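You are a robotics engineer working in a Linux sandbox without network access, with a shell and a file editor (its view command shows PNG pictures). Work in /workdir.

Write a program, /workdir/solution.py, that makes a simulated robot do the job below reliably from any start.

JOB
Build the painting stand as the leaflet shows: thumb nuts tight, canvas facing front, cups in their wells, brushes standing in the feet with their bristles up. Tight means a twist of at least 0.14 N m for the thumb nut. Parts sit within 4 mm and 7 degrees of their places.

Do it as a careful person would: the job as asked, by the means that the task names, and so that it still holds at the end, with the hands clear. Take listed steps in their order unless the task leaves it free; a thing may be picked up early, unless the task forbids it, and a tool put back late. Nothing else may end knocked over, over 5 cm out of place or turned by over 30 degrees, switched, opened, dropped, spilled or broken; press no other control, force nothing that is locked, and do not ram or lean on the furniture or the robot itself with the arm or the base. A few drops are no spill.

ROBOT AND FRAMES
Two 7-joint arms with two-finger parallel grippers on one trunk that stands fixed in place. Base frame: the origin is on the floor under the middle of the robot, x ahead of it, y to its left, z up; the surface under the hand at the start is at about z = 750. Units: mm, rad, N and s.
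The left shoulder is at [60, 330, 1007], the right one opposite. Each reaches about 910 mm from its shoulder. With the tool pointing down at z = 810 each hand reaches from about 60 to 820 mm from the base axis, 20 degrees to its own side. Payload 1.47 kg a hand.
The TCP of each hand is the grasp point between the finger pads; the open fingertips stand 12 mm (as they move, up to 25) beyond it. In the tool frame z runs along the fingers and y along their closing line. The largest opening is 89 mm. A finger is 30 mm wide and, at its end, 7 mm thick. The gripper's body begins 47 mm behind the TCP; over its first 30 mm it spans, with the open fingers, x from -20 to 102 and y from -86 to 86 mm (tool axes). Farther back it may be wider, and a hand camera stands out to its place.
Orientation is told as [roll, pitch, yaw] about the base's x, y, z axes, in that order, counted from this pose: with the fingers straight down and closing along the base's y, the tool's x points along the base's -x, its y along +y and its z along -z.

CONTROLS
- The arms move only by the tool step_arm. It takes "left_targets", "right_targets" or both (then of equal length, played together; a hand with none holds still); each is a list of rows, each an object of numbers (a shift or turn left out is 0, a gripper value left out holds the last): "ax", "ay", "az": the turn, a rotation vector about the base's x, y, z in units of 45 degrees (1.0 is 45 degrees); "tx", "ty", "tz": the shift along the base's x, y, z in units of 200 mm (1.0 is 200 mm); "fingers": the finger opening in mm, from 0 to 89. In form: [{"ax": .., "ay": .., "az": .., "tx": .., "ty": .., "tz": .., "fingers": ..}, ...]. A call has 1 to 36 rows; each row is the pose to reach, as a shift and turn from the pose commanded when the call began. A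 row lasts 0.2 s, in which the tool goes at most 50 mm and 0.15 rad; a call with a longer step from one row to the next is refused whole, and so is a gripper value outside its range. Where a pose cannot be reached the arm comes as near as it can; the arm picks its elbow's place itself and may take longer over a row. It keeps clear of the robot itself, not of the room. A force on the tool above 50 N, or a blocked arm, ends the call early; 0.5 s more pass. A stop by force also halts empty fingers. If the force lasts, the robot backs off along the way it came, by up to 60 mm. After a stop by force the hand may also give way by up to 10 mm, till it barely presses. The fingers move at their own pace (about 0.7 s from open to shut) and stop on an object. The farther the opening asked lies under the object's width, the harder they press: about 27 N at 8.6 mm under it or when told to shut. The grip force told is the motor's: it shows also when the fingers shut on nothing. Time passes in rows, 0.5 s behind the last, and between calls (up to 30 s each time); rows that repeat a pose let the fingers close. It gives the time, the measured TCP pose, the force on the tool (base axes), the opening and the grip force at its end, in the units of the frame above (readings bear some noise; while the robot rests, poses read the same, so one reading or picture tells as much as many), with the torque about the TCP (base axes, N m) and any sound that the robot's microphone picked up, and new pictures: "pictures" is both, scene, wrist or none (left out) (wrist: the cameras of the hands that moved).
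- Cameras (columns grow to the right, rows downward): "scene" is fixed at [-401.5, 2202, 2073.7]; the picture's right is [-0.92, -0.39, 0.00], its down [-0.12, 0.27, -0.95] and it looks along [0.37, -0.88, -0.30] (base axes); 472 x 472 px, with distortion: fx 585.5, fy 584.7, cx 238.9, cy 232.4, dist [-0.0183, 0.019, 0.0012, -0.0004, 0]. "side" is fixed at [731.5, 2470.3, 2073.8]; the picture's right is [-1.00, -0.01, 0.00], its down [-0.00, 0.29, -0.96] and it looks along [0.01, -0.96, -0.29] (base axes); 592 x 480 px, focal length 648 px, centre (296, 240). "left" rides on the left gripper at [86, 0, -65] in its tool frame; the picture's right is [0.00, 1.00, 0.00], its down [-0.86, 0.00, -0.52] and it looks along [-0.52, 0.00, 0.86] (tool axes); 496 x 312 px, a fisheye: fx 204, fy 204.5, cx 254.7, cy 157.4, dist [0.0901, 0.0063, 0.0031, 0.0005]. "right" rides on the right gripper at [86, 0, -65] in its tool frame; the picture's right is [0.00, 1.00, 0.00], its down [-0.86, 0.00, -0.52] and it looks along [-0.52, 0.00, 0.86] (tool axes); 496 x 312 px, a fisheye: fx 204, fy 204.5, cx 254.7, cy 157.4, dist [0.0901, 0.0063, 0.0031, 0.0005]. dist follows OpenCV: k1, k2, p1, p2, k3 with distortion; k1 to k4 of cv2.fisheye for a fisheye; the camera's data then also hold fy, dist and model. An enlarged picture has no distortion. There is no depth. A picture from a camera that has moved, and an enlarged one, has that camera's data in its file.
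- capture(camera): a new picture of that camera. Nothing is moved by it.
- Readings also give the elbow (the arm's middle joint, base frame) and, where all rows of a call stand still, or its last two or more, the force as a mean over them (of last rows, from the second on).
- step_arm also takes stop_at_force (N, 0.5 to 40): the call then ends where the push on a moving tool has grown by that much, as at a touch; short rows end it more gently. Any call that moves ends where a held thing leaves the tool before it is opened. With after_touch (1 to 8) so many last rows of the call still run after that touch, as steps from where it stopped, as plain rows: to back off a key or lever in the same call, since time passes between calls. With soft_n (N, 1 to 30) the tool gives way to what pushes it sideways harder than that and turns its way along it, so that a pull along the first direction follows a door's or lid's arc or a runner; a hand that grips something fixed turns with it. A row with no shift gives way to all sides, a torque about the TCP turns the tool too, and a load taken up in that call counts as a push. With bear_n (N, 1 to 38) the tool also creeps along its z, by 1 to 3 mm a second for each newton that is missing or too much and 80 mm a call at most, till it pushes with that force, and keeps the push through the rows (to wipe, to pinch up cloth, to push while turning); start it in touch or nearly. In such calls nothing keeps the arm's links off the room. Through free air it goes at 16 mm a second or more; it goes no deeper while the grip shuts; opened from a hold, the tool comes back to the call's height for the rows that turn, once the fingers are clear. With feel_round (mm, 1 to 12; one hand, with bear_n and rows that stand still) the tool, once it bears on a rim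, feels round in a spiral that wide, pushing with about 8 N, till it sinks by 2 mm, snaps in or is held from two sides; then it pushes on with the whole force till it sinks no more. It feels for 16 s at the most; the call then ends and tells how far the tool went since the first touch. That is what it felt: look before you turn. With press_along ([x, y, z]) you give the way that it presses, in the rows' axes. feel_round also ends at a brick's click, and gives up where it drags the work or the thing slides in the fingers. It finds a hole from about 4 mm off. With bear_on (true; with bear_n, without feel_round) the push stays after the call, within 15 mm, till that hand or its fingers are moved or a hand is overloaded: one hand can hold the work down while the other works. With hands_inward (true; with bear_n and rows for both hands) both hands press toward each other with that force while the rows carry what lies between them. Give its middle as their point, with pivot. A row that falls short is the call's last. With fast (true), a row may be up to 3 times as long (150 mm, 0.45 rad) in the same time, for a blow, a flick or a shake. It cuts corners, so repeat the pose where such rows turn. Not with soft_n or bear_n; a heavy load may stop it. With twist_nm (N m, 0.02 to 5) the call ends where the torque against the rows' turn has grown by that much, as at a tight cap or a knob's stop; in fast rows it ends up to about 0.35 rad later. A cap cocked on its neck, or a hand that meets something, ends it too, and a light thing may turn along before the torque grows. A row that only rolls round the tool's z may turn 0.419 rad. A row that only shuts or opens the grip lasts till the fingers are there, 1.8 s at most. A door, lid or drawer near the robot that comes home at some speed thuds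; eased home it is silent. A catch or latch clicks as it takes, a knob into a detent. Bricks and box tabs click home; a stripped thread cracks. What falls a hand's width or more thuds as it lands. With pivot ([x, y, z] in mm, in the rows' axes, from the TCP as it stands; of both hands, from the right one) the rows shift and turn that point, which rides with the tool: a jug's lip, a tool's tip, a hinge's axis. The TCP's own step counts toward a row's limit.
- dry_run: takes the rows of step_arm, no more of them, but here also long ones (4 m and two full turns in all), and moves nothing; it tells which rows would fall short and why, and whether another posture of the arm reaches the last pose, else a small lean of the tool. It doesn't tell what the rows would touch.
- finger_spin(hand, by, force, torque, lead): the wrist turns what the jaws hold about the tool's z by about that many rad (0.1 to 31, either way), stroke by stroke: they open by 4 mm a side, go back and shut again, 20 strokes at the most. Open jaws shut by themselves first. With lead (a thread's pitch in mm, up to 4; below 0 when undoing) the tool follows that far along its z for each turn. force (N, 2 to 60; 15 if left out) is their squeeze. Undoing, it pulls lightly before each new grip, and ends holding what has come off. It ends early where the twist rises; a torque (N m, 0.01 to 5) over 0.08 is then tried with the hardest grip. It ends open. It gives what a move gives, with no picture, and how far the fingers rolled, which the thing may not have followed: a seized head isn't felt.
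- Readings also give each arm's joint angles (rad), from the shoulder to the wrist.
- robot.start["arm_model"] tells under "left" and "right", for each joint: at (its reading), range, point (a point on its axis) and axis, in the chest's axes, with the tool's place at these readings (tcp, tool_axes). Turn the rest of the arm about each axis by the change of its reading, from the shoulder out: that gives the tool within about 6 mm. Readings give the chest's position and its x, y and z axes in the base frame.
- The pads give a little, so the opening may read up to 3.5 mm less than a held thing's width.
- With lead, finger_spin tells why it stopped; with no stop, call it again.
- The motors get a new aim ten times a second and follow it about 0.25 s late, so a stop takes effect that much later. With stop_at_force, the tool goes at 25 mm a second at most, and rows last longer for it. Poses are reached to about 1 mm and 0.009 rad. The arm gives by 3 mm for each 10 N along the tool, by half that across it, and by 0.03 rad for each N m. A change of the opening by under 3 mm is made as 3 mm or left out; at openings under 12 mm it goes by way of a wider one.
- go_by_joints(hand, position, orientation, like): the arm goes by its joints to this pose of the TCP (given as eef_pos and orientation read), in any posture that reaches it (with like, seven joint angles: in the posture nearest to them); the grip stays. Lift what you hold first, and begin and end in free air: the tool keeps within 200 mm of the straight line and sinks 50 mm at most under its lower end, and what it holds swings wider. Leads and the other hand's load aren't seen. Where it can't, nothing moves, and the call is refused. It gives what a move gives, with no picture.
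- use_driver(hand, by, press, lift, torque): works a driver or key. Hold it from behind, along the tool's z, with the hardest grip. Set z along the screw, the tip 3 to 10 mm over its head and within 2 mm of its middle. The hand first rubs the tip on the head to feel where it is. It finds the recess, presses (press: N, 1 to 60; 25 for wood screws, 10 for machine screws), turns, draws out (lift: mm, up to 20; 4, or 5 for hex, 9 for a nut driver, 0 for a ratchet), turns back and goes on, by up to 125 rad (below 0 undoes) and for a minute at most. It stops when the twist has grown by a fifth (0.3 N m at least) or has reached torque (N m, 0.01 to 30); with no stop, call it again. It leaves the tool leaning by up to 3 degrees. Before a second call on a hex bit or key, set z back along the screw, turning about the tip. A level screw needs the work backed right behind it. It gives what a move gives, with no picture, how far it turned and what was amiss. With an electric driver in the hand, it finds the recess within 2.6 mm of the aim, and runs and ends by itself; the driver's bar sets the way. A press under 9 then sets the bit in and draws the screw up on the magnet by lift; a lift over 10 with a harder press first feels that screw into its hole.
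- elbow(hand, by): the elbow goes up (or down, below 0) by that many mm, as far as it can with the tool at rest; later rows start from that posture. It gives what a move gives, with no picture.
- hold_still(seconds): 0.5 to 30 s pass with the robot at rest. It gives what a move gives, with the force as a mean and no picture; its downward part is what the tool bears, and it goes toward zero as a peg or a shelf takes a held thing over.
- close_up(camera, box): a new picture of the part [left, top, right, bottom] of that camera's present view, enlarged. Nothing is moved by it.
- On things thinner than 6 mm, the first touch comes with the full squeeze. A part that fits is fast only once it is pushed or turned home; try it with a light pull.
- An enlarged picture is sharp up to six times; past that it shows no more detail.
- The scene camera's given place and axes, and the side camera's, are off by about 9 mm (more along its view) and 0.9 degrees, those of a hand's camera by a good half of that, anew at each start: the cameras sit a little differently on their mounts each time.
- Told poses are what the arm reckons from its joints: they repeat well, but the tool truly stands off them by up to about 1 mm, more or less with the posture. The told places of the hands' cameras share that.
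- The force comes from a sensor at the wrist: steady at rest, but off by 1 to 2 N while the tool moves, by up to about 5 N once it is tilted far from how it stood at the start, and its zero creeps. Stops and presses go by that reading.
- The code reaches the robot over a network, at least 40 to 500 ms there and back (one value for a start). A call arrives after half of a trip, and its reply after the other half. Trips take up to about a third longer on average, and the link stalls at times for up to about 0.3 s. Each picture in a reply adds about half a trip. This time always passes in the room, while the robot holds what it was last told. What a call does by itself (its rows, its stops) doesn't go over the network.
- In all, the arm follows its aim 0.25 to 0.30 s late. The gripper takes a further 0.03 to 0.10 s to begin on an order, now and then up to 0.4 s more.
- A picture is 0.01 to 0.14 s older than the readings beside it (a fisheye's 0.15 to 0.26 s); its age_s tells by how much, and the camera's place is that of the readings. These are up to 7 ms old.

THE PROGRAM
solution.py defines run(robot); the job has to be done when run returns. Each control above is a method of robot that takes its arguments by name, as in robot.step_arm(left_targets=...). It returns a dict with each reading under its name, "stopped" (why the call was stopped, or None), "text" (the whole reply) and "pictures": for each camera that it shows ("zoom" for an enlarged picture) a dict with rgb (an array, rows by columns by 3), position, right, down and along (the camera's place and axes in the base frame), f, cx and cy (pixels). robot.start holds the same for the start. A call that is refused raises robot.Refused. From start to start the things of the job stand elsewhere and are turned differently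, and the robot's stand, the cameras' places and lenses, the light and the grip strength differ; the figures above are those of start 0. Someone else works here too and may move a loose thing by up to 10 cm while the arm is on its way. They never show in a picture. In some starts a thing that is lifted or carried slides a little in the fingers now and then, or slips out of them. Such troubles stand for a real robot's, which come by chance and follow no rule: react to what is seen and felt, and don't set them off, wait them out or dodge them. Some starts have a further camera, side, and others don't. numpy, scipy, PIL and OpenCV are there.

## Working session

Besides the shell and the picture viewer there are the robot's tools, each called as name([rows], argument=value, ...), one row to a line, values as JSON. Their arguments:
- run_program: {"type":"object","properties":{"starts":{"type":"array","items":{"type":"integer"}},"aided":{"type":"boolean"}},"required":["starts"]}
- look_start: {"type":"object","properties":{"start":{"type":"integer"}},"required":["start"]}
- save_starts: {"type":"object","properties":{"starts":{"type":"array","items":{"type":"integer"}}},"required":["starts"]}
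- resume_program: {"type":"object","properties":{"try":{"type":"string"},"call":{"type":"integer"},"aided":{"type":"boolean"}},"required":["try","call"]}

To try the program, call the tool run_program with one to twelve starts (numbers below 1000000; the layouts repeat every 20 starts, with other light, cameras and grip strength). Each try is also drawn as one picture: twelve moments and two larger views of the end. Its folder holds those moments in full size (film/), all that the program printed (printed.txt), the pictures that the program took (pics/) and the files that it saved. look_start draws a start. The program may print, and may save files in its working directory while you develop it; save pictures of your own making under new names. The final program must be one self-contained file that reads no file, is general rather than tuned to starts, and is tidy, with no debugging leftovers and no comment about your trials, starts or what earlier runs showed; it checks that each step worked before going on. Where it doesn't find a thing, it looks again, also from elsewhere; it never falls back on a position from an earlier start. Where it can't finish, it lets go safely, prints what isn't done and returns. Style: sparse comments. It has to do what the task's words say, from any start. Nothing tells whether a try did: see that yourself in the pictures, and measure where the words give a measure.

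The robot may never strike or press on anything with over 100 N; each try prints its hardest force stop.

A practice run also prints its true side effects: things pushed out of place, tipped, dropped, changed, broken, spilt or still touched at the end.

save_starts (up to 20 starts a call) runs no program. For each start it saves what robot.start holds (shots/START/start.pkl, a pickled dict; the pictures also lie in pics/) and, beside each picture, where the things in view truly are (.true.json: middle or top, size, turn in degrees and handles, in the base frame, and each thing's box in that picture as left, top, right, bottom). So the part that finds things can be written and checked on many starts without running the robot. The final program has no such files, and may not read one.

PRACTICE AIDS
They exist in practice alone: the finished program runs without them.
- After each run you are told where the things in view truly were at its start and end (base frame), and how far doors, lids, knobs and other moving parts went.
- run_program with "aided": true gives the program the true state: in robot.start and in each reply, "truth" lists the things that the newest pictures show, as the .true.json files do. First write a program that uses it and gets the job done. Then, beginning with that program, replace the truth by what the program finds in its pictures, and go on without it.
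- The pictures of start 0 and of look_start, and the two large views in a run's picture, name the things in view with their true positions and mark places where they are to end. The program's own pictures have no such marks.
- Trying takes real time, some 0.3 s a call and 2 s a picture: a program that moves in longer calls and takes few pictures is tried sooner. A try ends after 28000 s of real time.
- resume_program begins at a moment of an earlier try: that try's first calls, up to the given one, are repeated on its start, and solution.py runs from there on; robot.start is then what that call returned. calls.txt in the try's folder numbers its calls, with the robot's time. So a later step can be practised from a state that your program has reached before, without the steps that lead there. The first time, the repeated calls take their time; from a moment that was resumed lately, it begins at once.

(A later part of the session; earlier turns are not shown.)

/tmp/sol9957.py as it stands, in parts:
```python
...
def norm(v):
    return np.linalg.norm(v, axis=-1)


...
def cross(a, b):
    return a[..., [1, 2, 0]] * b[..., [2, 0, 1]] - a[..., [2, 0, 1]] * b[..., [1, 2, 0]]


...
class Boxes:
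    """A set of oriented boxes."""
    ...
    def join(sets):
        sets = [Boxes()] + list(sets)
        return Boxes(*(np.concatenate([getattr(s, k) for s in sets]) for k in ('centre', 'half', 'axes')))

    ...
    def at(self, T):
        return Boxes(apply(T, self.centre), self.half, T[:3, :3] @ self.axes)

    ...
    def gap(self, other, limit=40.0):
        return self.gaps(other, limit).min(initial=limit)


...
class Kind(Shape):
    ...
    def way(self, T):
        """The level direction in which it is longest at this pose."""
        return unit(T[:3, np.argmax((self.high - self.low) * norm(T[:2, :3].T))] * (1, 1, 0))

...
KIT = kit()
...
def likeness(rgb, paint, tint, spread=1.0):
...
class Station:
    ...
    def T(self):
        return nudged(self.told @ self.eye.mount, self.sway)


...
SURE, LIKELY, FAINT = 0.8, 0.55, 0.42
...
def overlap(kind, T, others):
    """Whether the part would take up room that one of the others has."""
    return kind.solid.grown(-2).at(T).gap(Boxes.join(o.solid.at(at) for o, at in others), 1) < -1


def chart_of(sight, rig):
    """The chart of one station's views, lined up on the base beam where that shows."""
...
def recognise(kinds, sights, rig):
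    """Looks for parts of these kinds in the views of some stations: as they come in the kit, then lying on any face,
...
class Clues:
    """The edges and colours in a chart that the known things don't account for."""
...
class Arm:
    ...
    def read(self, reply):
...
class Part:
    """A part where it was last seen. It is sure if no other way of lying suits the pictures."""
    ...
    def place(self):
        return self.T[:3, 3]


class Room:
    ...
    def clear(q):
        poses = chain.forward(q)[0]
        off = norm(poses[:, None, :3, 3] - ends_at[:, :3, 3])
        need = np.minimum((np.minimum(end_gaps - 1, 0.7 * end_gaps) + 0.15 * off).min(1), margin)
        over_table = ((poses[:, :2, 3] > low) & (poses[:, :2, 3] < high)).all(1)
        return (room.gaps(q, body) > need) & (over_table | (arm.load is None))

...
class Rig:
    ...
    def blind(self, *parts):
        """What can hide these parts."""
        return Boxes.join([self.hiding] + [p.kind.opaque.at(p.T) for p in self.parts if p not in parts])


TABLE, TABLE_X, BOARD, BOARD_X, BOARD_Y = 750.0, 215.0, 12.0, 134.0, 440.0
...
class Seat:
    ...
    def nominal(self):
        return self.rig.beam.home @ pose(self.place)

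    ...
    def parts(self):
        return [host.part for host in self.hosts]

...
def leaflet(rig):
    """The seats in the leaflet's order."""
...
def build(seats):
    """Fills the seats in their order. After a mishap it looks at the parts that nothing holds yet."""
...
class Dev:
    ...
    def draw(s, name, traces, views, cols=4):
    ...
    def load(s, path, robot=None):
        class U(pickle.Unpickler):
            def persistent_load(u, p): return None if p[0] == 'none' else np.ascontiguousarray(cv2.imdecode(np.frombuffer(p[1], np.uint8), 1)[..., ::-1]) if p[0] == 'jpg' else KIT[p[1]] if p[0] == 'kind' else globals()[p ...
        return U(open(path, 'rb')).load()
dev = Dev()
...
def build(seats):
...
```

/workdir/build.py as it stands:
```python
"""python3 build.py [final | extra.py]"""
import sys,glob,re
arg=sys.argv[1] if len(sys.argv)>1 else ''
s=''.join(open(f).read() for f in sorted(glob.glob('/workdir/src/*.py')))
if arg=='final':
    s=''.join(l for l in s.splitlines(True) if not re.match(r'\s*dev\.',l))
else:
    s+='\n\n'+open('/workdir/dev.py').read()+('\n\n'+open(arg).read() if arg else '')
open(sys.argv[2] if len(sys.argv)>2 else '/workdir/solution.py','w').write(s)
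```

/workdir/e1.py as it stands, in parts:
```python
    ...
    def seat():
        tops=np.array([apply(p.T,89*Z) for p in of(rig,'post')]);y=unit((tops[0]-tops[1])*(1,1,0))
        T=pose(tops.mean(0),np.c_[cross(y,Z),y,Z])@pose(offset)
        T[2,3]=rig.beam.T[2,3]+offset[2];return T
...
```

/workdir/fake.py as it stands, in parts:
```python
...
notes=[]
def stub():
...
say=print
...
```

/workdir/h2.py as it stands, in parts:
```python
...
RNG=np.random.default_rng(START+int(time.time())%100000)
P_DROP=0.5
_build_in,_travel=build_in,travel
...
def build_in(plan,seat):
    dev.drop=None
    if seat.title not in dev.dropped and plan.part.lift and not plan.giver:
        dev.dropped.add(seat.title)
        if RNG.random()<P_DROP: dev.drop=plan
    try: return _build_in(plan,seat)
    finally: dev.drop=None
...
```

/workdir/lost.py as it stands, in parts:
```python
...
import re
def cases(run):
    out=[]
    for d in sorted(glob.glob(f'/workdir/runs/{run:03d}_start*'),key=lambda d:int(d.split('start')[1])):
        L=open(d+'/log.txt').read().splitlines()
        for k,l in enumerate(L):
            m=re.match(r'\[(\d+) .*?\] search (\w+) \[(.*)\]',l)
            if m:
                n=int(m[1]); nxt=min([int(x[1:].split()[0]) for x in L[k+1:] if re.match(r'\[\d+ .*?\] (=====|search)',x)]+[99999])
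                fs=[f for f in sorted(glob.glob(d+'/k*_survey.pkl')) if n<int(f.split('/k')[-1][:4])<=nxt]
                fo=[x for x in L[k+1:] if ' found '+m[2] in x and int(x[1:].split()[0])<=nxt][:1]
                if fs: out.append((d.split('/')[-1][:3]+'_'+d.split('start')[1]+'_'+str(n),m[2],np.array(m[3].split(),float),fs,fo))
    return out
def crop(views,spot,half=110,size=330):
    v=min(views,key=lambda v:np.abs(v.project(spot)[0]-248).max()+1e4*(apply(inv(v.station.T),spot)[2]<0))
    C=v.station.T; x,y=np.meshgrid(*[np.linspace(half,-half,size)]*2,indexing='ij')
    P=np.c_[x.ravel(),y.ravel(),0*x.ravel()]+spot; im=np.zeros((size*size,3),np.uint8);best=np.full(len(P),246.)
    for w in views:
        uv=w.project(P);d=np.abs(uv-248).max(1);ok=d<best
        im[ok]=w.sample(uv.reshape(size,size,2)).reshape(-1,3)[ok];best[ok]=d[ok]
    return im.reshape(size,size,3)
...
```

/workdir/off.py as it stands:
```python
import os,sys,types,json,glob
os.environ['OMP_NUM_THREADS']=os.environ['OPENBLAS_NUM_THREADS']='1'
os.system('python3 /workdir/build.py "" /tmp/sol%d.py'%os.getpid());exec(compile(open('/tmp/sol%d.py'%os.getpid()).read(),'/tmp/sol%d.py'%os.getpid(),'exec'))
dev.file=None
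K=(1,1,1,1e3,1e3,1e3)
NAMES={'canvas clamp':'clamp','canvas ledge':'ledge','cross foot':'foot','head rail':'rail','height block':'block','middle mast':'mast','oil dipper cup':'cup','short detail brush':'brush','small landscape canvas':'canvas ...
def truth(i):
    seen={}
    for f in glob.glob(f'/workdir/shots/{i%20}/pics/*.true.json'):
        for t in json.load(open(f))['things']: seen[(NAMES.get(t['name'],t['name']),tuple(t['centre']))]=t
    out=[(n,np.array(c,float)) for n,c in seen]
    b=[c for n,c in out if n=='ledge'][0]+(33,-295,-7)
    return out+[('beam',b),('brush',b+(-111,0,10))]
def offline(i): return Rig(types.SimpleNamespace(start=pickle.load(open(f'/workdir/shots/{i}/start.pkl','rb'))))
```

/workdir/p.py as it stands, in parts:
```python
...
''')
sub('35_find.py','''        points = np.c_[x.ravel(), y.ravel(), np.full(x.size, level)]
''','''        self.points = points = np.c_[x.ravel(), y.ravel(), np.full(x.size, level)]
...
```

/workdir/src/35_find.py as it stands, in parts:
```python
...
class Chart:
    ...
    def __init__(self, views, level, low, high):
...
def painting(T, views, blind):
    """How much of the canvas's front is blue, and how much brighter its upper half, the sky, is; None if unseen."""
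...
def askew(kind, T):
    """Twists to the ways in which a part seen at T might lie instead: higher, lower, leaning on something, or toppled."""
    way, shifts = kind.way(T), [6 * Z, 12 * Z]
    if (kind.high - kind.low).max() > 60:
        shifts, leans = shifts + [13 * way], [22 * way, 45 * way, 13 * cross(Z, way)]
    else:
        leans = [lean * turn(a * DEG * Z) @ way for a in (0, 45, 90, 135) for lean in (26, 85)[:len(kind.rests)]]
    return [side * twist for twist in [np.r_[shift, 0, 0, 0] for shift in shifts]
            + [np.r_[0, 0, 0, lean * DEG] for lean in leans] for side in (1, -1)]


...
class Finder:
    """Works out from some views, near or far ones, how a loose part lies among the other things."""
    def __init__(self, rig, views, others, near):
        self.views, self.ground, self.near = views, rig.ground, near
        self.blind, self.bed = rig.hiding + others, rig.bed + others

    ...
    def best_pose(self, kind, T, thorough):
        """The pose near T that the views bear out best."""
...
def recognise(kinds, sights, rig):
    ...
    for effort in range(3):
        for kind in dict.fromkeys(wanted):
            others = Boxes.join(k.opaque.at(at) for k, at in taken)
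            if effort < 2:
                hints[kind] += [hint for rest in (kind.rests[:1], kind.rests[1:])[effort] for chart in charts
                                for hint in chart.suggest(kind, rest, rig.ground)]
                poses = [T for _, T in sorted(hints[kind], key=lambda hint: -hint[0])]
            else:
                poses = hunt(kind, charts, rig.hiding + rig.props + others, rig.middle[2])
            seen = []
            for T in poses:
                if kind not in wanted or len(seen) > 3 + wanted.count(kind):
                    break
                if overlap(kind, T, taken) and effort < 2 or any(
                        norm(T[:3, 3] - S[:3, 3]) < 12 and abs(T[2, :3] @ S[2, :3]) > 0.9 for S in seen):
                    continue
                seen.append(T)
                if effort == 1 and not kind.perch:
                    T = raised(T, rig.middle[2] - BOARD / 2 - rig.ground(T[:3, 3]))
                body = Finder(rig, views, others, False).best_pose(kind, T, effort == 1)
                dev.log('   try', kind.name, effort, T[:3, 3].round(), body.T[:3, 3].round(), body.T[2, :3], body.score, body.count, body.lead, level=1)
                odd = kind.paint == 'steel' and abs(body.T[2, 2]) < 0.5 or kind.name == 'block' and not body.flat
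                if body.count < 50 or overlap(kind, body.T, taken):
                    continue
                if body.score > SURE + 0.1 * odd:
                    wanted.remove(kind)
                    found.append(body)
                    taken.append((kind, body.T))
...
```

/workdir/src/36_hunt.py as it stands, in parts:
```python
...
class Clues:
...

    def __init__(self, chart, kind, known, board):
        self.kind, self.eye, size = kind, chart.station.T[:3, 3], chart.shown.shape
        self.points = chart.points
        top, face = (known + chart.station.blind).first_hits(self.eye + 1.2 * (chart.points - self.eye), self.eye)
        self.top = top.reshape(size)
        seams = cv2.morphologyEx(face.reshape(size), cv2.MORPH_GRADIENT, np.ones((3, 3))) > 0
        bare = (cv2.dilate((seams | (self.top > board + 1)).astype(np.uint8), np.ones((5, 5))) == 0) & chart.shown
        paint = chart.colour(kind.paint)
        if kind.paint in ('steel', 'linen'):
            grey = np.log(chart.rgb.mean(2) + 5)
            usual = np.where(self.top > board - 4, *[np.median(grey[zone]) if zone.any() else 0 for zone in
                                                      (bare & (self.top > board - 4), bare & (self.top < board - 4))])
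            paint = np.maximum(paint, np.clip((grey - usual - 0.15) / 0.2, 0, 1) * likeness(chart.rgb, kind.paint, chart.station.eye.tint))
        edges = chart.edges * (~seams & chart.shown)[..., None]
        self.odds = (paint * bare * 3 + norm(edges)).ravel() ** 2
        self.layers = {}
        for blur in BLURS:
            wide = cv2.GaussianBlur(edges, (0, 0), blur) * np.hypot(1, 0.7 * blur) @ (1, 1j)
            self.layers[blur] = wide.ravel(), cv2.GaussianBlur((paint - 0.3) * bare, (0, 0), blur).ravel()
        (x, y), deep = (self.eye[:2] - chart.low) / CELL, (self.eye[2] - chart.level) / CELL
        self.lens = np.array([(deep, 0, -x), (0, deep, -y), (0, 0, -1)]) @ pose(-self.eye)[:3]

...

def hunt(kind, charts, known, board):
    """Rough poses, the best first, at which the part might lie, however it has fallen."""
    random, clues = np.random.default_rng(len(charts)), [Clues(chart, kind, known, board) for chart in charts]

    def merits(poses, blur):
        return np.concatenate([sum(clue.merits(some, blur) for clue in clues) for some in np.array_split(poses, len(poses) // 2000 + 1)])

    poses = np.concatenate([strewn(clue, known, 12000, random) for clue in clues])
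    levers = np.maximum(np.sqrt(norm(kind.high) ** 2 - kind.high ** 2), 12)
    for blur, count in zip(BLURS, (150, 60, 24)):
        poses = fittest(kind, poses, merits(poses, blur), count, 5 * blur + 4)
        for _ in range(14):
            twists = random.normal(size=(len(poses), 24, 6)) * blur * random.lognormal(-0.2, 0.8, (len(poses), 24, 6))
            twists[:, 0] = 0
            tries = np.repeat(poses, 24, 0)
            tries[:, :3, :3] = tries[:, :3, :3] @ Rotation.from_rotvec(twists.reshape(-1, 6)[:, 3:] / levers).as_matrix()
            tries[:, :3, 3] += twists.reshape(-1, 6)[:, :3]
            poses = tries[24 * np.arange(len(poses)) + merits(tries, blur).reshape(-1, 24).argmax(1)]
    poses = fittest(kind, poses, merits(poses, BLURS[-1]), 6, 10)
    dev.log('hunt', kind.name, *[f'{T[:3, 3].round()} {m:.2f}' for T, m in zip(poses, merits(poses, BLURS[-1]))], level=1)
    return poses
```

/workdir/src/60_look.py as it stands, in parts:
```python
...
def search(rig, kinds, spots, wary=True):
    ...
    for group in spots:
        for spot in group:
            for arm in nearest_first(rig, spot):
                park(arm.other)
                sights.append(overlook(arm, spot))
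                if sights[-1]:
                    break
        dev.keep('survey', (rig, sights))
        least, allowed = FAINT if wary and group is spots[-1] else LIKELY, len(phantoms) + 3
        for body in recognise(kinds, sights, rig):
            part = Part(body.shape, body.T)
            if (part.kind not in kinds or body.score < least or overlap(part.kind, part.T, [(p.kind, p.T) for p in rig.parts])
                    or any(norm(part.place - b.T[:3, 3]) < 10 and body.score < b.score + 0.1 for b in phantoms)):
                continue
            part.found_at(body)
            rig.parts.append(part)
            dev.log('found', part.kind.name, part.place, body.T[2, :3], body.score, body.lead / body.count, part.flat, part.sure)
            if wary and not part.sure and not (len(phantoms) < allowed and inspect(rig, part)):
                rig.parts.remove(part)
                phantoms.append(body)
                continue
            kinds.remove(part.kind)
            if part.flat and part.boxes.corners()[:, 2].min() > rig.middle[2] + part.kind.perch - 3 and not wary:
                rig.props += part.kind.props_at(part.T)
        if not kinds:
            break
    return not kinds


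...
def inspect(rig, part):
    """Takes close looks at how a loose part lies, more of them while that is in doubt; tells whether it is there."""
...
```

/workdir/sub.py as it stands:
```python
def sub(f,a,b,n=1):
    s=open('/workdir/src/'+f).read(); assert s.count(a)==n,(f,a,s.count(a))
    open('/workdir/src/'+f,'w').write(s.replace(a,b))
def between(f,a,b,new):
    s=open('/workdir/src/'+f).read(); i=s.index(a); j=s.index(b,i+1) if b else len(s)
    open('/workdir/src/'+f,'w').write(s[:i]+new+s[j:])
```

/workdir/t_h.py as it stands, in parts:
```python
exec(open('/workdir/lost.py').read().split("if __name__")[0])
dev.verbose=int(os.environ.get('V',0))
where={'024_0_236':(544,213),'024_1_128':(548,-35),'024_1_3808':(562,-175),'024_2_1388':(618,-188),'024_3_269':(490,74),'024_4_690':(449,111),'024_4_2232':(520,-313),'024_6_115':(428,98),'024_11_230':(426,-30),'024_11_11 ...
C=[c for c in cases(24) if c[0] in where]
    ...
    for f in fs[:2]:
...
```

View /workdir/v/a.png

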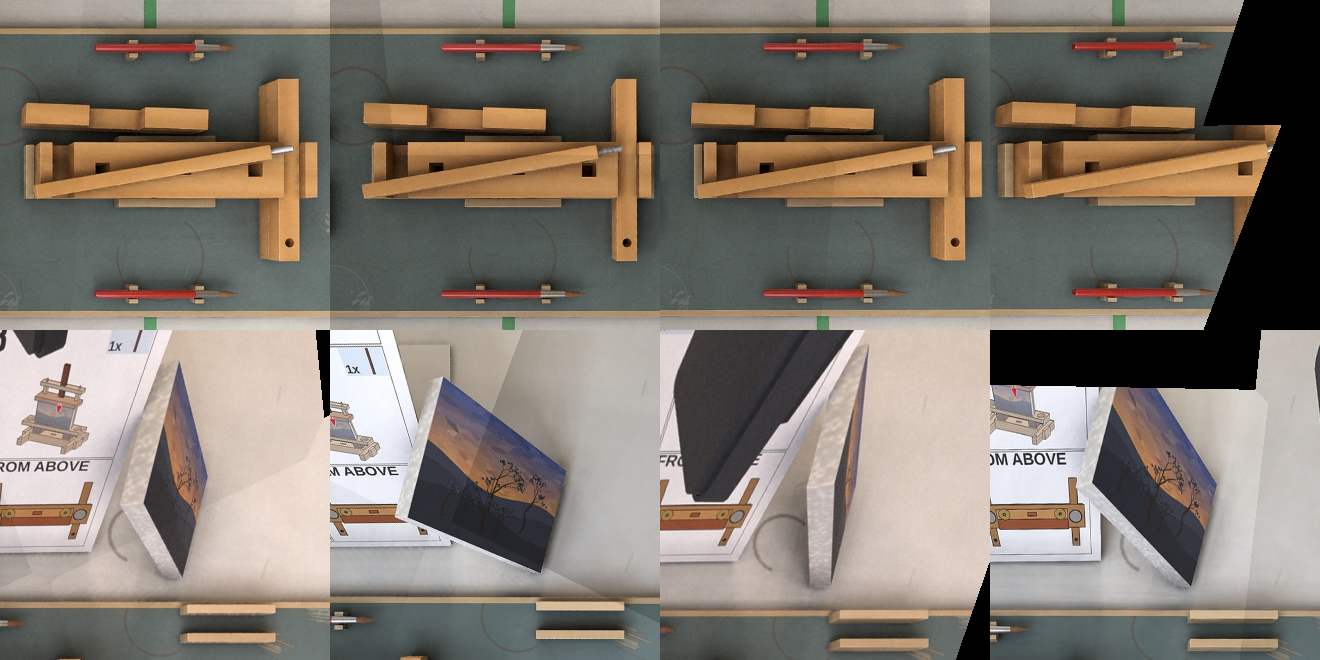

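```bash
cd /workdir && cat > e.py <<'E'
from sub import *
between('36_hunt.py',"        if kind.paint in ('steel', 'linen'):","        edges = chart.edges",'''        if kind.paint in ('steel', 'linen'):
            log, on_board = np.log(chart.rgb + 10), self.top > board - 4
            usual = [np.median(log[zone], 0) if zone.any() else 0 for zone in (bare & on_board, bare & ~on_board)]
            change = log - np.where(on_board[..., None], *usual)
            brighter = np.clip(change.mean(2) / 0.2 - 0.75, 0, 1) * likeness(chart.rgb, kind.paint, chart.station.eye.tint)
            paint = np.max([paint, brighter, np.clip(np.abs(change).max(2) / 0.3 - 1.5, 0, kind.paint == 'linen')], 0)
''')
E
PYTHONPATH=. python3 e.py; V=1 python3 t_h.py 18_545 6_748 11_1187 13_807 | grep "hunt\|^024\|try [a-z]* 2" | cut -c1-220 | sed 's/  */ /g' | head -44
```

```text
[0 0s c5] hunt post [462. 48. 823.] 0.88 [462. 66. 824.] 0.87 [460. 65. 834.] 0.87 [458. 66. 845.] 0.87 [456. 44. 851.] 0.87 [461. 82. 830.] 0.86
[0 0s c6] try post 2 [462. 48. 823.] [462. 48. 823.] [ 0.32 -0.87 0.38] 0.36 363.37 31.70
[0 0s c6] try post 2 [462. 66. 824.] [460. 50. 835.] [ 0.01 -0.9 0.44] 0.32 347.89 1.58
[0 0s c6] try post 2 [460. 65. 834.] [457. 49. 848.] [ 0.88 -0.01 0.48] 0.29 344.02 3.46
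[0 0s c6] try post 2 [458. 66. 845.] [461. 83. 830.] [-0. 0.78 -0.63] 0.43 353.36 6.32
[0 0s c6] try post 2 [456. 44. 851.] [455. 48. 854.] [-0.85 -0.18 0.5 ] 0.31 369.82 21.22
024_6_748 post (427, 36) 2 6s [455 48 854] up[-0.8 -0.2 0.5] 0.31/0.06 [457 49 848] up[ 0.9 -0. 0.5] 0.29/0.01 [461 83 830] up[-0. 0.8 -0.6] 0.43/0.02
[0 0s c26] hunt post [207. 437. 763.] 1.26 [207. 388. 762.] 1.26 [208. 361. 763.] 1.26 [209. 478. 767.] 1.25 [204. 322. 754.] 1.25 [464. 47. 817.] 1.25
[0 0s c26] try post 2 [207. 437. 763.] [207. 437. 763.] [0.64 0.76 0.08] 0.09 581.07 inf
[0 0s c26] try post 2 [207. 388. 762.] [207. 387. 762.] [ 0.63 -0.77 -0.06] 0.04 728.00 inf
[0 0s c27] try post 2 [208. 361. 763.] [206. 362. 760.] [-0.65 0.75 -0.1 ] -0.04 652.50 inf
[0 0s c27] try post 2 [209. 478. 767.] [209. 477. 768.] [-0.82 0.57 -0.01] 0.12 528.48 inf
[0 0s c27] try post 2 [204. 322. 754.] [202. 324. 752.] [-0.67 0.74 -0.05] -0.08 678.80 inf
024_6_748 post (427, 36) 6 20s [ 282 -579 761] up[ 1. -0.1 0. ] 0.47/0.01 [209 477 768] up[-0.8 0.6 -0. ] 0.12/9.00 [ 287 -574 764] up[ 1. -0.1 0.1] 0.11/9.00
[0 0s c37] hunt canvas [ 490. -173. 784.] 0.70 [ 493. -170. 804.] 0.59 [ 489. -173. 794.] 0.57 [ 491. -171. 793.] 0.55 [ 491. -169. 826.] 0.51 [ 491. -191. 833.] 0.42
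[0 0s c38] try canvas 2 [ 490. -173. 784.] [ 490. -171. 784.] [1. 0. 0.] 0.82 335.88 80.61
024_11_1187 canvas (489, -176) 2 11s [ 490 -171 784] up[1. 0. 0.] 0.82/0.24 [ 549 -177 818] up[ 0. -0. 1.] 0.27/0.05 [ 549 -172 810] up[0.1 0. 1. ] 0.24/0.14
[0 0s c49] hunt canvas [ 341. -443. 822.] 0.65 [ 342. -432. 822.] 0.60 [ 347. -377. 831.] 0.60 [ 334. -377. 810.] 0.60 [ 344. -342. 826.] 0.60 [ 344. -330. 826.] 0.58
[0 0s c49] try canvas 2 [ 341. -443. 822.] [ 342. -445. 823.] [0.48 0.04 0.87] -0.37 124.35 inf
[0 0s c49] try canvas 2 [ 342. -432. 822.] [ 343. -432. 823.] [-0.49 -0.86 0.1 ] 0.08 130.97 inf
[0 0s c49] try canvas 2 [ 347. -377. 831.] [ 346. -377. 830.] [-0.49 -0.86 0.15] 0.12 140.99 inf
[0 0s c49] try canvas 2 [ 334. -377. 810.] [ 332. -372. 807.] [ 0.47 -0.16 0.87] 0.15 151.79 inf
[0 0s c49] try canvas 2 [ 344. -342. 826.] [ 346. -342. 829.] [-0.49 -0.83 0.26] 0.19 161.93 inf
024_13_807 canvas (617, -164) 2 12s [ 377 -333 802] up[ 0. -0. 1.] 0.40/0.25 [615 -1 816] up[-0. 0. 1.] 0.31/0.24 [ 377 -369 796] up[0.1 0. 1. ] 0.27/0.31
[0 0s c72] hunt canvas [ 323. -471. 800.] 0.93 [ 328. -506. 809.] 0.87 [ 335. -455. 826.] 0.86 [ 327. -383. 808.] 0.84 [ 328. -301. 809.] 0.83 [ 331. -322. 816.] 0.83
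[0 0s c72] try canvas 2 [ 323. -471. 800.] [ 322. -474. 799.] [-0.4 0.05 -0.92] 0.05 235.28 inf
[0 0s c72] try canvas 2 [ 328. -506. 809.] [ 327. -506. 808.] [0.39 0.2 0.9 ] 0.02 200.59 inf
[0 0s c72] try canvas 2 [ 335. -455. 826.] [ 334. -457. 824.] [ 0.41 0.03 -0.91] -0.42 245.04 inf
[0 0s c72] try canvas 2 [ 327. -383. 808.] [ 326. -384. 805.] [-0.41 -0.04 0.91] 0.11 310.36 inf
[0 0s c72] try canvas 2 [ 328. -301. 809.] [ 328. -301. 807.] [-0.41 -0.04 -0.91] 0.12 316.06 inf
024_13_807 canvas (617, -164) 6 23s [433 1 815] up[ 0. -0. 1.] 0.13/9.00 [ 328 -301 807] up[-0.4 -0. -0.9] 0.12/9.00 [433 -16 809] up[ 0.1 -0. 1. ] 0.11/9.00
[0 0s c82] hunt canvas [ 643. -162. 816.] 0.38 [511. 15. 764.] 0.30 [505. 20. 813.] 0.28 [480. 16. 837.] 0.27 [480. 29. 840.] 0.26 [ 541. -271. 823.] 0.26
[0 0s c82] try canvas 2 [ 643. -162. 816.] [ 639. -159. 821.] [-0.61 0.78 -0.1 ] 0.28 381.61 132.37
[0 0s c82] try canvas 2 [511. 15. 764.] [510. 11. 767.] [ 0.96 -0.07 -0.28] -0.20 307.77 inf
[0 0s c82] try canvas 2 [505. 20. 813.] [504. 20. 814.] [-0.77 0.06 -0.64] 0.07 356.41 inf
[0 0s c83] try canvas 2 [480. 16. 837.] [478. 20. 835.] [-0.16 0.97 0.18] 0.05 257.82 inf
[0 0s c83] try canvas 2 [480. 29. 840.] [478. 30. 841.] [0.16 0.99 0.02] 0.26 236.79 25.44
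024_18_545 canvas (644, -157) 2 11s [ 674 -187 803] up[-0.3 -0. 1. ] 0.21/0.20 [ 635 -142 800] up[ 0. -0. 1.] 0.14/9.00 [ 675 -150 797] up[ 0.1 -0. 1. ] 0.14/9.00
[0 0s c108] hunt canvas [221. 583. 808.] 0.91 [223. 597. 812.] 0.90 [222. 559. 820.] 0.86 [226. -19. 819.] 0.84 [207. 678. 790.] 0.83 [227. 630. 820.] 0.82
[0 0s c108] try canvas 2 [221. 583. 808.] [220. 584. 807.] [ 0.29 0.11 -0.95] 0.13 183.36 inf
[0 0s c108] try canvas 2 [223. 597. 812.] [223. 596. 812.] [-0.3 -0.04 -0.95] 0.00 174.38 inf
[0 0s c109] try canvas 2 [222. 559. 820.] [223. 560. 821.] [-0.57 -0.02 -0.82] -0.38 158.93 inf
[0 0s c109] try canvas 2 [226. -19. 819.] [227. -19. 821.] [-0.31 0.01 -0.95] -0.14 324.09 inf
[0 0s c109] try canvas 2 [207. 678. 790.] [207. 677. 790.] [ 0.6 0.09 -0.79] -0.09 137.53 inf
```

```bash
cd /workdir && cat > t_p.py <<'E'
exec(open('/workdir/lost.py').read().split("if __name__")[0])
rows=[]
for name,kind,near,fs,fo in cases(24):
    if name[4:] in sys.argv:
        rig,sights=dev.load(fs[0]); row=[]
        for s in sights:
            ch=chart_of(s,rig); c=Clues(ch,KIT[kind],rig.blind()+rig.props,rig.middle[2]); e,p=c.layers[.5]; sz=c.top.shape
            a=np.dstack([np.clip(p.reshape(sz)+.3,0,1),np.abs(e).reshape(sz),np.abs(e).reshape(sz)*0]).clip(0,1)*255
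            row+=[ch.rgb[::-1,::-1],a[::-1,::-1]]
        rows.append(np.hstack([r[:290,:230] for r in row]))
im=np.vstack(rows).astype(np.uint8)
Image.fromarray(cv2.resize(im,None,fx=1.5,fy=1.5)).save('v/a.png')
E
python3 t_p.py 6_748 13_807 18_545
```

```text
(no output)
```

View /workdir/v/a.png

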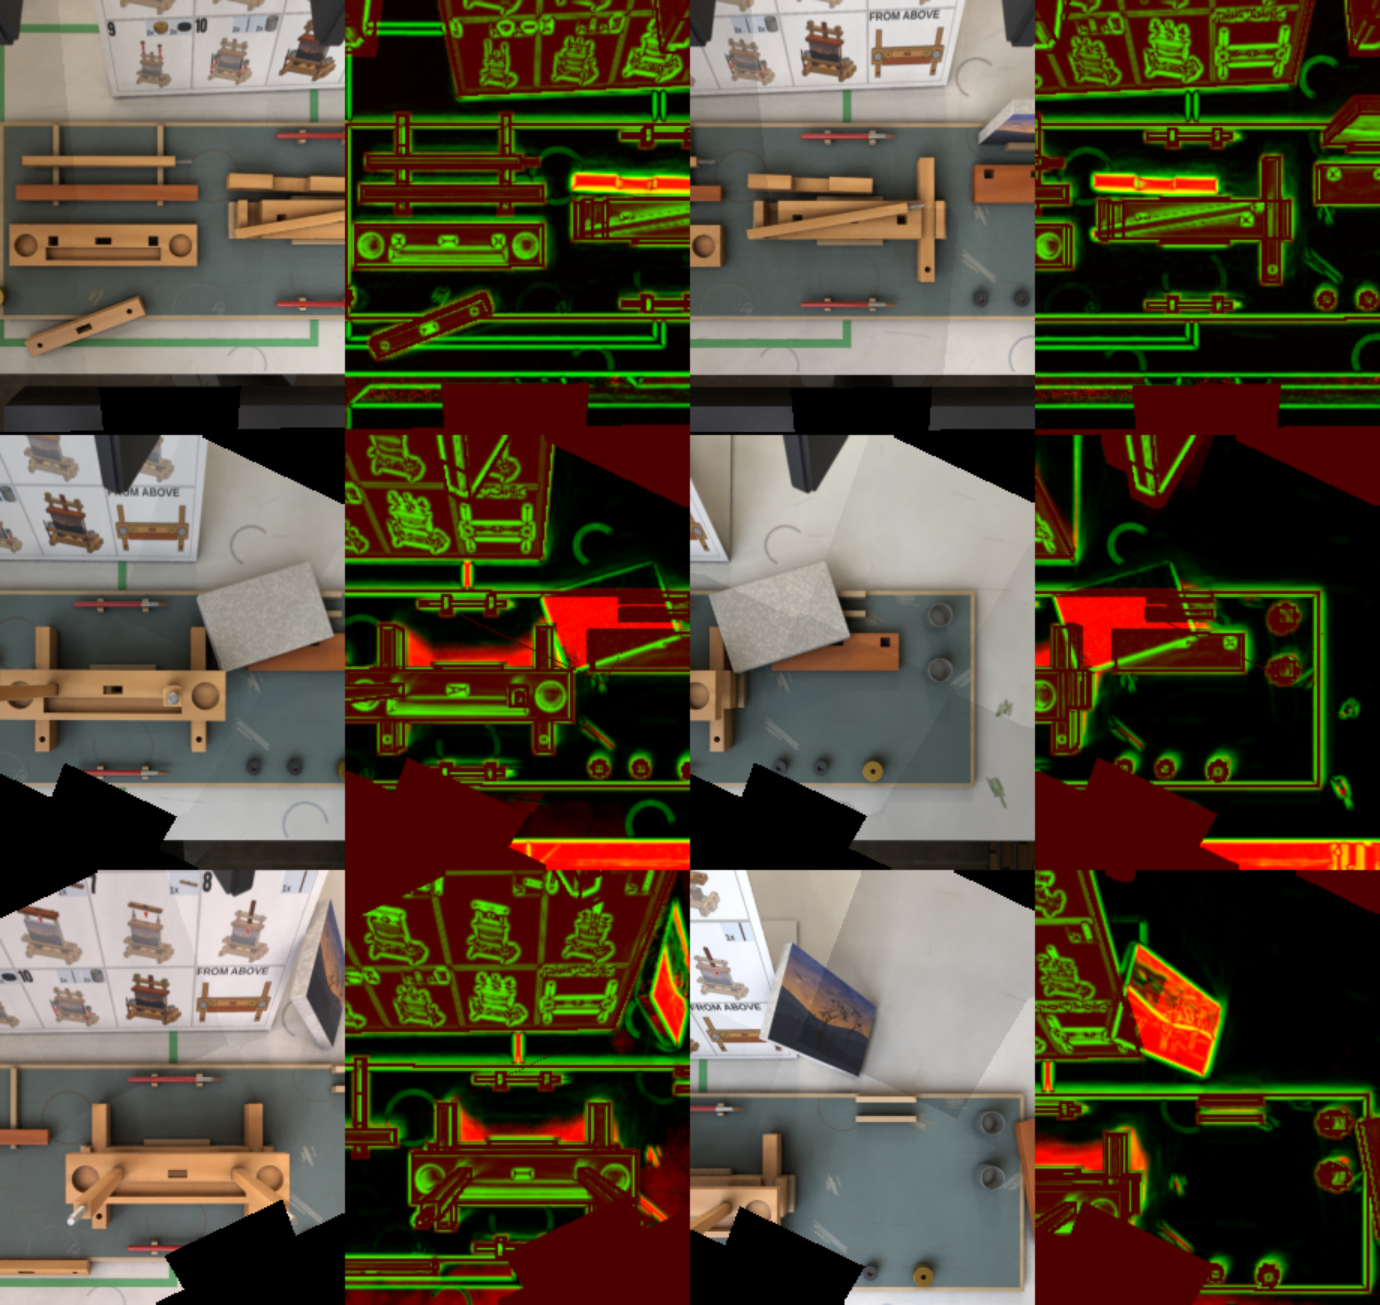

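```bash
cd /workdir && cat > e.py <<'E'
from sub import *
sub('36_hunt.py',"""    def __init__(self, chart, kind, known, board):
        self.kind, self.eye, size = kind, chart.station.T[:3, 3], chart.shown.shape
        self.points = chart.points
""","""    def __init__(self, chart, kind, known, middle):
        self.kind, self.eye, self.points, size = kind, chart.station.T[:3, 3], chart.points, chart.shown.shape
        board, ahead = middle[2], chart.points[:, 0].reshape(size) - self.eye[0]
        on_table = self.eye[0] + ahead * (self.eye[2] - board + BOARD) / (self.eye[2] - chart.level) > middle[0] - TABLE_X + 8
""")
sub('36_hunt.py',"np.ones((5, 5))) == 0) & chart.shown","np.ones((5, 5))) == 0) & chart.shown & on_table")
sub('36_hunt.py',"(~seams & chart.shown)[..., None]","(~seams & chart.shown & on_table)[..., None]")
sub('36_hunt.py',"def hunt(kind, charts, known, board):","def hunt(kind, charts, known, middle):")
sub('36_hunt.py',"Clues(chart, kind, known, board) for","Clues(chart, kind, known, middle) for")
sub('35_find.py',"rig.hiding + rig.props + others, rig.middle[2])","rig.hiding + rig.props + others, rig.middle)")
E
PYTHONPATH=. python3 e.py; cat > t_p.py <<'E'
exec(open('/workdir/lost.py').read().split("if __name__")[0])
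for name,kind,near,fs,fo in cases(24):
    if name[4:] in sys.argv:
        rig,sights=dev.load(fs[0]); kind=KIT[kind]; charts=[chart_of(s,rig) for s in sights]; views=sum(sights,[])
        P=hunt(kind,charts,rig.blind()+rig.props,rig.middle)
        F=Finder(rig,views,Boxes.join(p.kind.opaque.at(p.T) for p in rig.parts),False)
        b=F.best_pose(kind,P[0],False); print(b.T.round(2),b.score,painting(b.T,views,F.blind),kind.solid.at(b.T).gap(F.bed))
        os.chdir('/tmp');dev.calls=0;dev.draw('x',b.traces,[t.view for t in b.traces][:4],4)
E
python3 t_p.py 18_545
```

```text
[[   0.09    0.14    0.99  640.05]
 [   0.81    0.57   -0.15 -157.85]
 [  -0.58    0.81   -0.06  822.93]
 [   0.      0.      0.      1.  ]] 0.27401327194987846 (np.float64(0.380503760752249), np.float64(0.607489524680786)) 6.08896767601847
```

View /tmp/d0000_x.jpg

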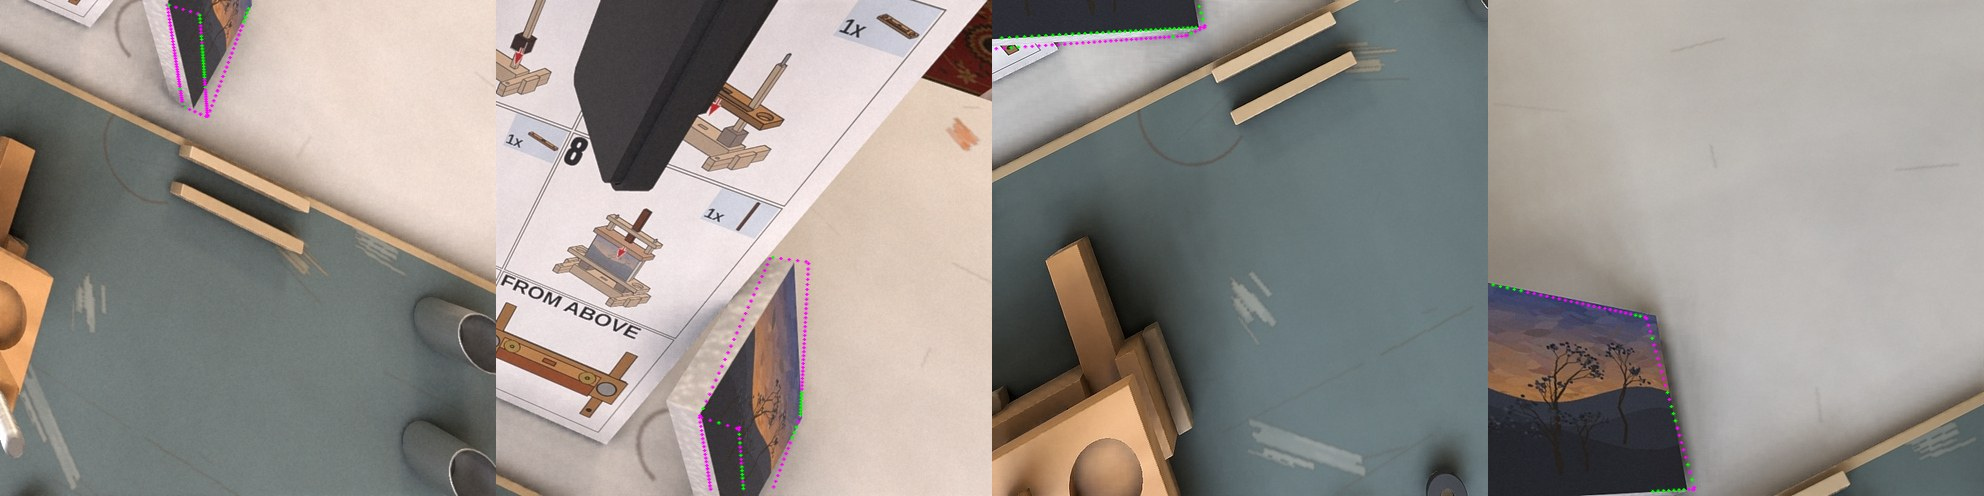

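```bash
cd /workdir && cat > e.py <<'E'
from sub import *
sub('35_find.py',"""    if (kind.high - kind.low).max() > 60:
        shifts, leans = shifts + [13 * way], [22 * way, 45 * way, 13 * cross(Z, way)]
""","""    if size.max() > 60:
        shifts += [13 * way, 0.8 * size.min() * T[:3, size.argmin()]]
        leans = [22 * way, 45 * way, 13 * cross(Z, way)]
""")
sub('35_find.py',"way, shifts = kind.way(T), [6 * Z, 12 * Z]","way, size, shifts = kind.way(T), kind.high - kind.low, [6 * Z, 12 * Z]")
sub('35_find.py',".best_pose(kind, T, effort == 1)",".best_pose(kind, T, effort == 1 or effort == 2 and len(seen) < 3)")
E
PYTHONPATH=. python3 e.py; (python3 t_h.py a > /tmp/a.txt 2>&1 & python3 t_h.py b > /tmp/b.txt 2>&1; wait); cat /tmp/a.txt /tmp/b.txt | sed 's/  */ /g; s/\[ /[/g; s/ \]/]/g' | cut -c1-125
```

```text
024_0_236 post (544, 213) 2 11s [544 212 783] up[1. 0.1 0.1] 0.87/0.08 [532 450 762] up[0.8 -0.7 0.] 0.12/9.00 [574 450 761] 
024_1_3808 cup (562, -175) 2 1s [560 -178 776] up[1. -0. 0.] 1.11/0.08F [557 -179 782] up[0. -0. 1.] 0.09/9.00 [568 94 781] u
024_3_269 post (490, 74) 2 5s [488 76 795] up[0.1 -1. -0.] 0.90/0.05
024_3_269 post (490, 74) 6 24s [489 75 793] up[-1. 0.1 -0.] 0.91/0.06 [490 61 820] up[-1. -0. -0.2] 0.76/0.06 [429 -531 759] 
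024_4_2232 cup (520, -313) 2 12s [520 -313 777] up[1. -0. -0.] 0.88/0.08F [520 -313 777] up[1. -0. -0.] 0.87/0.07F [520 -313 
024_6_748 post (427, 36) 2 9s [458 67 844] up[0.8 -0. 0.6] 0.42/0.01 [461 84 830] up[0.8 -0. -0.6] 0.41/0.02 [460 55 829] up[
024_6_748 post (427, 36) 6 34s [466 46 803] up[0.8 0.6 0.3] 0.44/0.00 [300 -582 756] up[1. 0. 0.] 0.44/0.03F [466 71 810] up[
024_11_1187 canvas (489, -176) 2 12s [490 -171 784] up[1. 0. 0.] 0.82/0.24 [549 -177 818] up[0. -0. 1.] 0.27/0.04 [549 -172 8
024_13_2429 cup (478, -148) 2 14s [478 -148 777] up[-1. -0. -0.] 0.77/0.13F [478 -150 777] up[1. -0. 0.] 0.73/0.07F [384 88 7
024_13_2429 cup (478, -148) 6 32s [478 -148 777] up[-1. 0. -0.] 0.77/0.12F [478 -148 777] up[1. 0. -0.] 0.75/0.11F [382 439 7
024_18_545 canvas (644, -157) 2 15s [638 -159 823] up[-0.6 0.8 -0.1] 0.43/0.49 [673 -186 804] up[-0.3 -0. 1.] 0.21/0.24 [635 
024_18_545 canvas (644, -157) 6 35s [643 -161 819] up[-0.6 0.8 -0.1] 0.47/0.54 [682 -152 807] up[0. -0. 1.] 0.17/9.00 [675 -1
024_1_128 foot (548, -35) 2 10s [535 -30 798] up[-0.3 0. 1.] 0.92/0.20 [442 143 835] up[0.7 0.7 -0.] -0.22/9.00 [558 14 840] 
024_2_1388 cup (618, -188) 2 14s [618 -189 776] up[-0.1 1. -0.] 0.89/0.11 [618 -189 776] up[-0.9 0.5 -0.] 0.89/0.10 [773 -101
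024_4_690 rail (449, 111) 2 10s [437 105 809] up[0. 0.5 0.9] 0.97/9.00 [433 132 765] up[-0.2 -0.1 1.] 0.09/9.00 [500 363 762]
024_6_115 foot (428, 98) 2 11s [438 62 799] up[-0.3 -0. 1.] 0.94/0.14 [386 92 835] up[0.9 0.4 -0.1] -0.60/9.00 [468 118 829] 
024_11_230 foot (426, -30) 2 14s [439 -31 796] up[-0.2 -0.6 0.8] 0.89/0.12 [457 1 842] up[1. -0.1 -0.1] -0.15/9.00 [460 145 8
024_13_807 canvas (617, -164) 2 15s [616 -164 790] up[1. 0.1 0.] 0.77/0.23 [377 -333 802] up[0. -0. 1.] 0.40/0.25 [615 -1 816
024_13_807 canvas (617, -164) 6 32s [598 8 810] up[0.9 0. 0.5] 0.36/0.24 [596 -11 825] up[0.8 0.2 0.6] 0.32/0.26 [433 1 815] 
024_13_2739 brush (461, 100) 2 10s [475 101 811] up[-0.1 -0.5 -0.9] 0.59/0.05 [394 -52 767] up[1. -0. 0.3] 0.32/0.07 [395 -50
024_13_2739 brush (461, 100) 6 25s [393 329 758] up[0.9 0.4 0.1] 0.31/0.28 [393 245 758] up[-0.6 -0.8 0.1] 0.30/0.18 [589 240
```

```bash
cd /workdir && sed -n 70,120p fake.py; cat t_drop.py | head -50
```

```text
        if a[0] in('TROUBLE','STOPPED'): notes.append('<%s>'%a[-1])
    dev.log=log
say=print
if __name__=='__main__':
    rigs={i:load_rig(i) for i in map(int,sys.argv[1:])};stub()
    for i,rig in rigs.items():
        out=[];t00=time.process_time()
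        for seat in leaflet(rig):
            t=time.process_time();notes.clear();build([seat]);t=time.process_time()-t
            if len(notes)>1 or t>25 or os.environ.get('V'): out.append('%s %s%s'%(seat.title,' '.join(notes),' (%.0fs)'%t if t>25 else ''))
            if seat.part is None:
                p=[p for p in rig.parts if p.kind is seat.kind and not p.built][0];p.T=seat.frame();seat.take_in(p)
            if os.environ.get('K'): os.chdir('/tmp');dev.file='x';dev.keep('f%d_%s'%(i,seat.title.replace(' ','_')),rig);dev.file=None
        say(i,'%.0fs'%(time.process_time()-t00),'; '.join(out),flush=True)
"""t_drop.py layout n kinds...: whole recoveries of parts lying at random"""
exec(open('fake.py').read().split("if __name__")[0])
i,n=int(sys.argv[1]),int(sys.argv[2]);rig=load_rig(i);stub();rnd=np.random.default_rng(i)
RESTS={'foot':[Z,Y,-Y,-Z],'post':[X],'block':[Z,X],'ledge':[Z,-Z],'canvas':[X,-X],'clamp':[Z,-Z],'rail':[Z,X],'mast':[X],'washer':[Z],'nut':[Z,-Z,X],'cup':[Z,X,-Z],'brush':[X]}
for seat in leaflet(rig):
    part=[p for p in rig.parts if p.kind is seat.kind and not p.built][0]
    if seat.kind.name in sys.argv[3:] and not seat.title.startswith('left'):
        for rest in RESTS[seat.kind.name][int(os.environ.get('R',0)):]:
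            for k in range(n):
                others=Boxes.join([rig.props,rig.fixed]+[p.boxes for p in rig.parts if p is not part]);t=time.process_time()
                while True:
                    xy=rig.middle+(rnd.uniform(-190,190),rnd.uniform(-330,330),0)
                    yaw=rnd.uniform(0,6.3)
                    if seat.kind.name=='canvas': xy=rig.middle+(rnd.uniform(-100,150),rnd.uniform(-330,-50),0);yaw=rnd.normal()*.5
                    part.T=laid_flat(part.kind,pose(xy,turn(yaw*Z))@up_to(rest),rig.ground(xy))
                    if part.boxes.gap(others)>0.3 and len({rig.ground(c) for c in part.boxes.corners()})==1: break
                part.flat=part.sure=True;part.built=False;seat.part=None;part.failed=[];notes.clear();at=(part.place-rig.middle)[:2].round().astype(int).tolist()
                for a in rig.arms: a.load=None;park(a)
                fill(seat)
                say(i,seat.kind.name,rest.astype(int).tolist(),at,'%.0f'%(yaw/DEG),'OK' if seat.part else 'FAIL',' '.join(notes)[:200],'%.0fs'%(time.process_time()-t),flush=True)
    part.T=seat.frame();seat.take_in(part)
```

```bash
cd /workdir && cat > e.py <<'E'
from sub import *
sub('60_look.py',"""        least, allowed = FAINT if wary and group is spots[-1] else LIKELY, len(phantoms) + 3
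""","""        least, allowed = FAINT if wary else LIKELY, len(phantoms) + 2
""")
sub('60_look.py',"""            if wary and not part.sure and not (len(phantoms) < allowed and inspect(rig, part)):
                rig.parts.remove(part)
                phantoms.append(body)
                continue
""","""            if wary and not part.sure and not inspect(rig, part):
                rig.parts.remove(part)
                phantoms.append(body)
                continue
""")
sub('60_look.py',"""            if (part.kind not in kinds or body.score < least or overlap(part.kind, part.T, [(p.kind, p.T) for p in rig.parts])
""","""            if body.score < least or len(phantoms) == allowed:
                continue
            if (part.kind not in kinds or overlap(part.kind, part.T, [(p.kind, p.T) for p in rig.parts])
""")
E
PYTHONPATH=. python3 e.py; cat > t_c.py <<'E'
"""recoveries (kinematic) from the poses found in run 024"""
exec(open('/workdir/fake.py').read().split("if __name__")[0])
import re
exec('def cases'+open('/workdir/lost.py').read().split('def cases')[1].split('def crop')[0])
names=['0_236','1_128','1_3808','2_1388','3_269','4_690','4_2232','6_115','11_230','11_1187','13_807','13_2429','13_2739','18_545']
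C=[c for c in cases(24) if c[0][4:] in names]
C=C['ab'.index(sys.argv[1])::2] if sys.argv[1] in 'ab' else [c for c in C if c[0][4:] in sys.argv]
jobs=[]
for name,kind,near,fs,fo in C:
    rig,sights=dev.load(fs[0]); f='/workdir/rigs/lost_%s.npy'%name
    if not os.path.exists(f):
        b=recognise([KIT[kind]],sights,rig)[0]; np.save(f,np.r_[b.T,[[b.flat]*4]])
    A=np.load(f); p=Part(KIT[kind],A[:4]); p.flat=bool(A[4,0]); p.sure=True; jobs.append((name,rig,p))
stub()
for name,rig,p in jobs:
    seats=leaflet(rig)
    for s in seats:
        s.part=next((q for q in rig.parts if q.built and q.kind is s.kind and norm(q.home[:3,3]-s.nominal[:3,3])<3),None)
    for q in rig.parts:
        if q.kind is p.kind and not q.built: q.kind=copy.copy(q.kind)
    rig.parts.append(p); seat=next(s for s in seats if s.part is None and s.kind is p.kind and all(h.part for h in s.hosts))
    for a in rig.arms: a.load=a.station=None
    t=time.process_time();notes.clear();at=p.place.round(),p.T[2,:3].round(1)
    try: build([seat])
    except Trouble as e: notes.append(str(e))
    say(name,seat.title,*at,'OK' if seat.part else 'FAIL',' '.join(notes)[:200],'%.0fs'%(time.process_time()-t),flush=True)
E
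(python3 t_c.py a > /tmp/a.txt 2>&1 & python3 t_c.py b > /tmp/b.txt 2>&1; wait); cat /tmp/a.txt /tmp/b.txt | sed 's/  */ /g; s/\[ /[/g; s/ \]/]/g' | cut -c1-250
```

```text
024_0_236 left post [544. 212. 783.] [1. 0.1 0.1] OK L5 2s
024_1_3808 right cup [560. -178. 776.] [1. -0. 0.] OK R5 1s
024_3_269 left post [488. 76. 795.] [0.1 -1. -0.] OK L6 1s
024_4_2232 right cup [520. -313. 777.] [1. -0. -0.] OK R5 1s
024_11_230 right foot [439. -31. 796.] [-0.2 -0.6 0.8] OK R6 2s
024_13_807 canvas [616. -164. 790.] [1. 0.1 0.] OK drag[-121. -70.]on_top roll[0. -0. 1.] R3 15s
024_13_2739 left brush [475. 101. 811.] [-0.1 -0.5 -0.9] OK R5 2s
024_1_128 left foot [535. -30. 798.] [-0.3 0. 1.] OK R4 2s
024_2_1388 right cup [618. -189. 776.] [-0.1 1. -0.] OK R-DET5 R3 5s
024_4_690 rail [437. 105. 809.] [0. 0.5 0.9] OK R1 3s
024_6_115 left foot [438. 62. 799.] [-0.3 -0. 1.] OK R4 1s
024_11_1187 canvas [490. -171. 784.] [1. 0. 0.] OK drag[-48. -13.]on_top roll[0. -0. 1.] L3 7s
024_13_2429 right cup [478. -148. 777.] [-1. -0. -0.] OK R-DET6 R3 6s
024_18_545 canvas [638. -159. 823.] [-0.6 0.8 -0.1] OK R-DET4 R5 15s
```

```bash
cd /workdir && sed -i "s/if RNG.random()<P_DROP: dev.drop=plan/if RNG.random()<{'canvas':1,'cup':.8,'nut':.6}.get(seat.kind.name,P_DROP): dev.drop=plan/; s/^P_DROP=0.5/P_DROP=0.35/" h2.py && python3 build.py h2.py && python3 -c "import ast;ast.parse(open('solution.py').read())" && cp -r src src_025
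```

```text
(no output)
```

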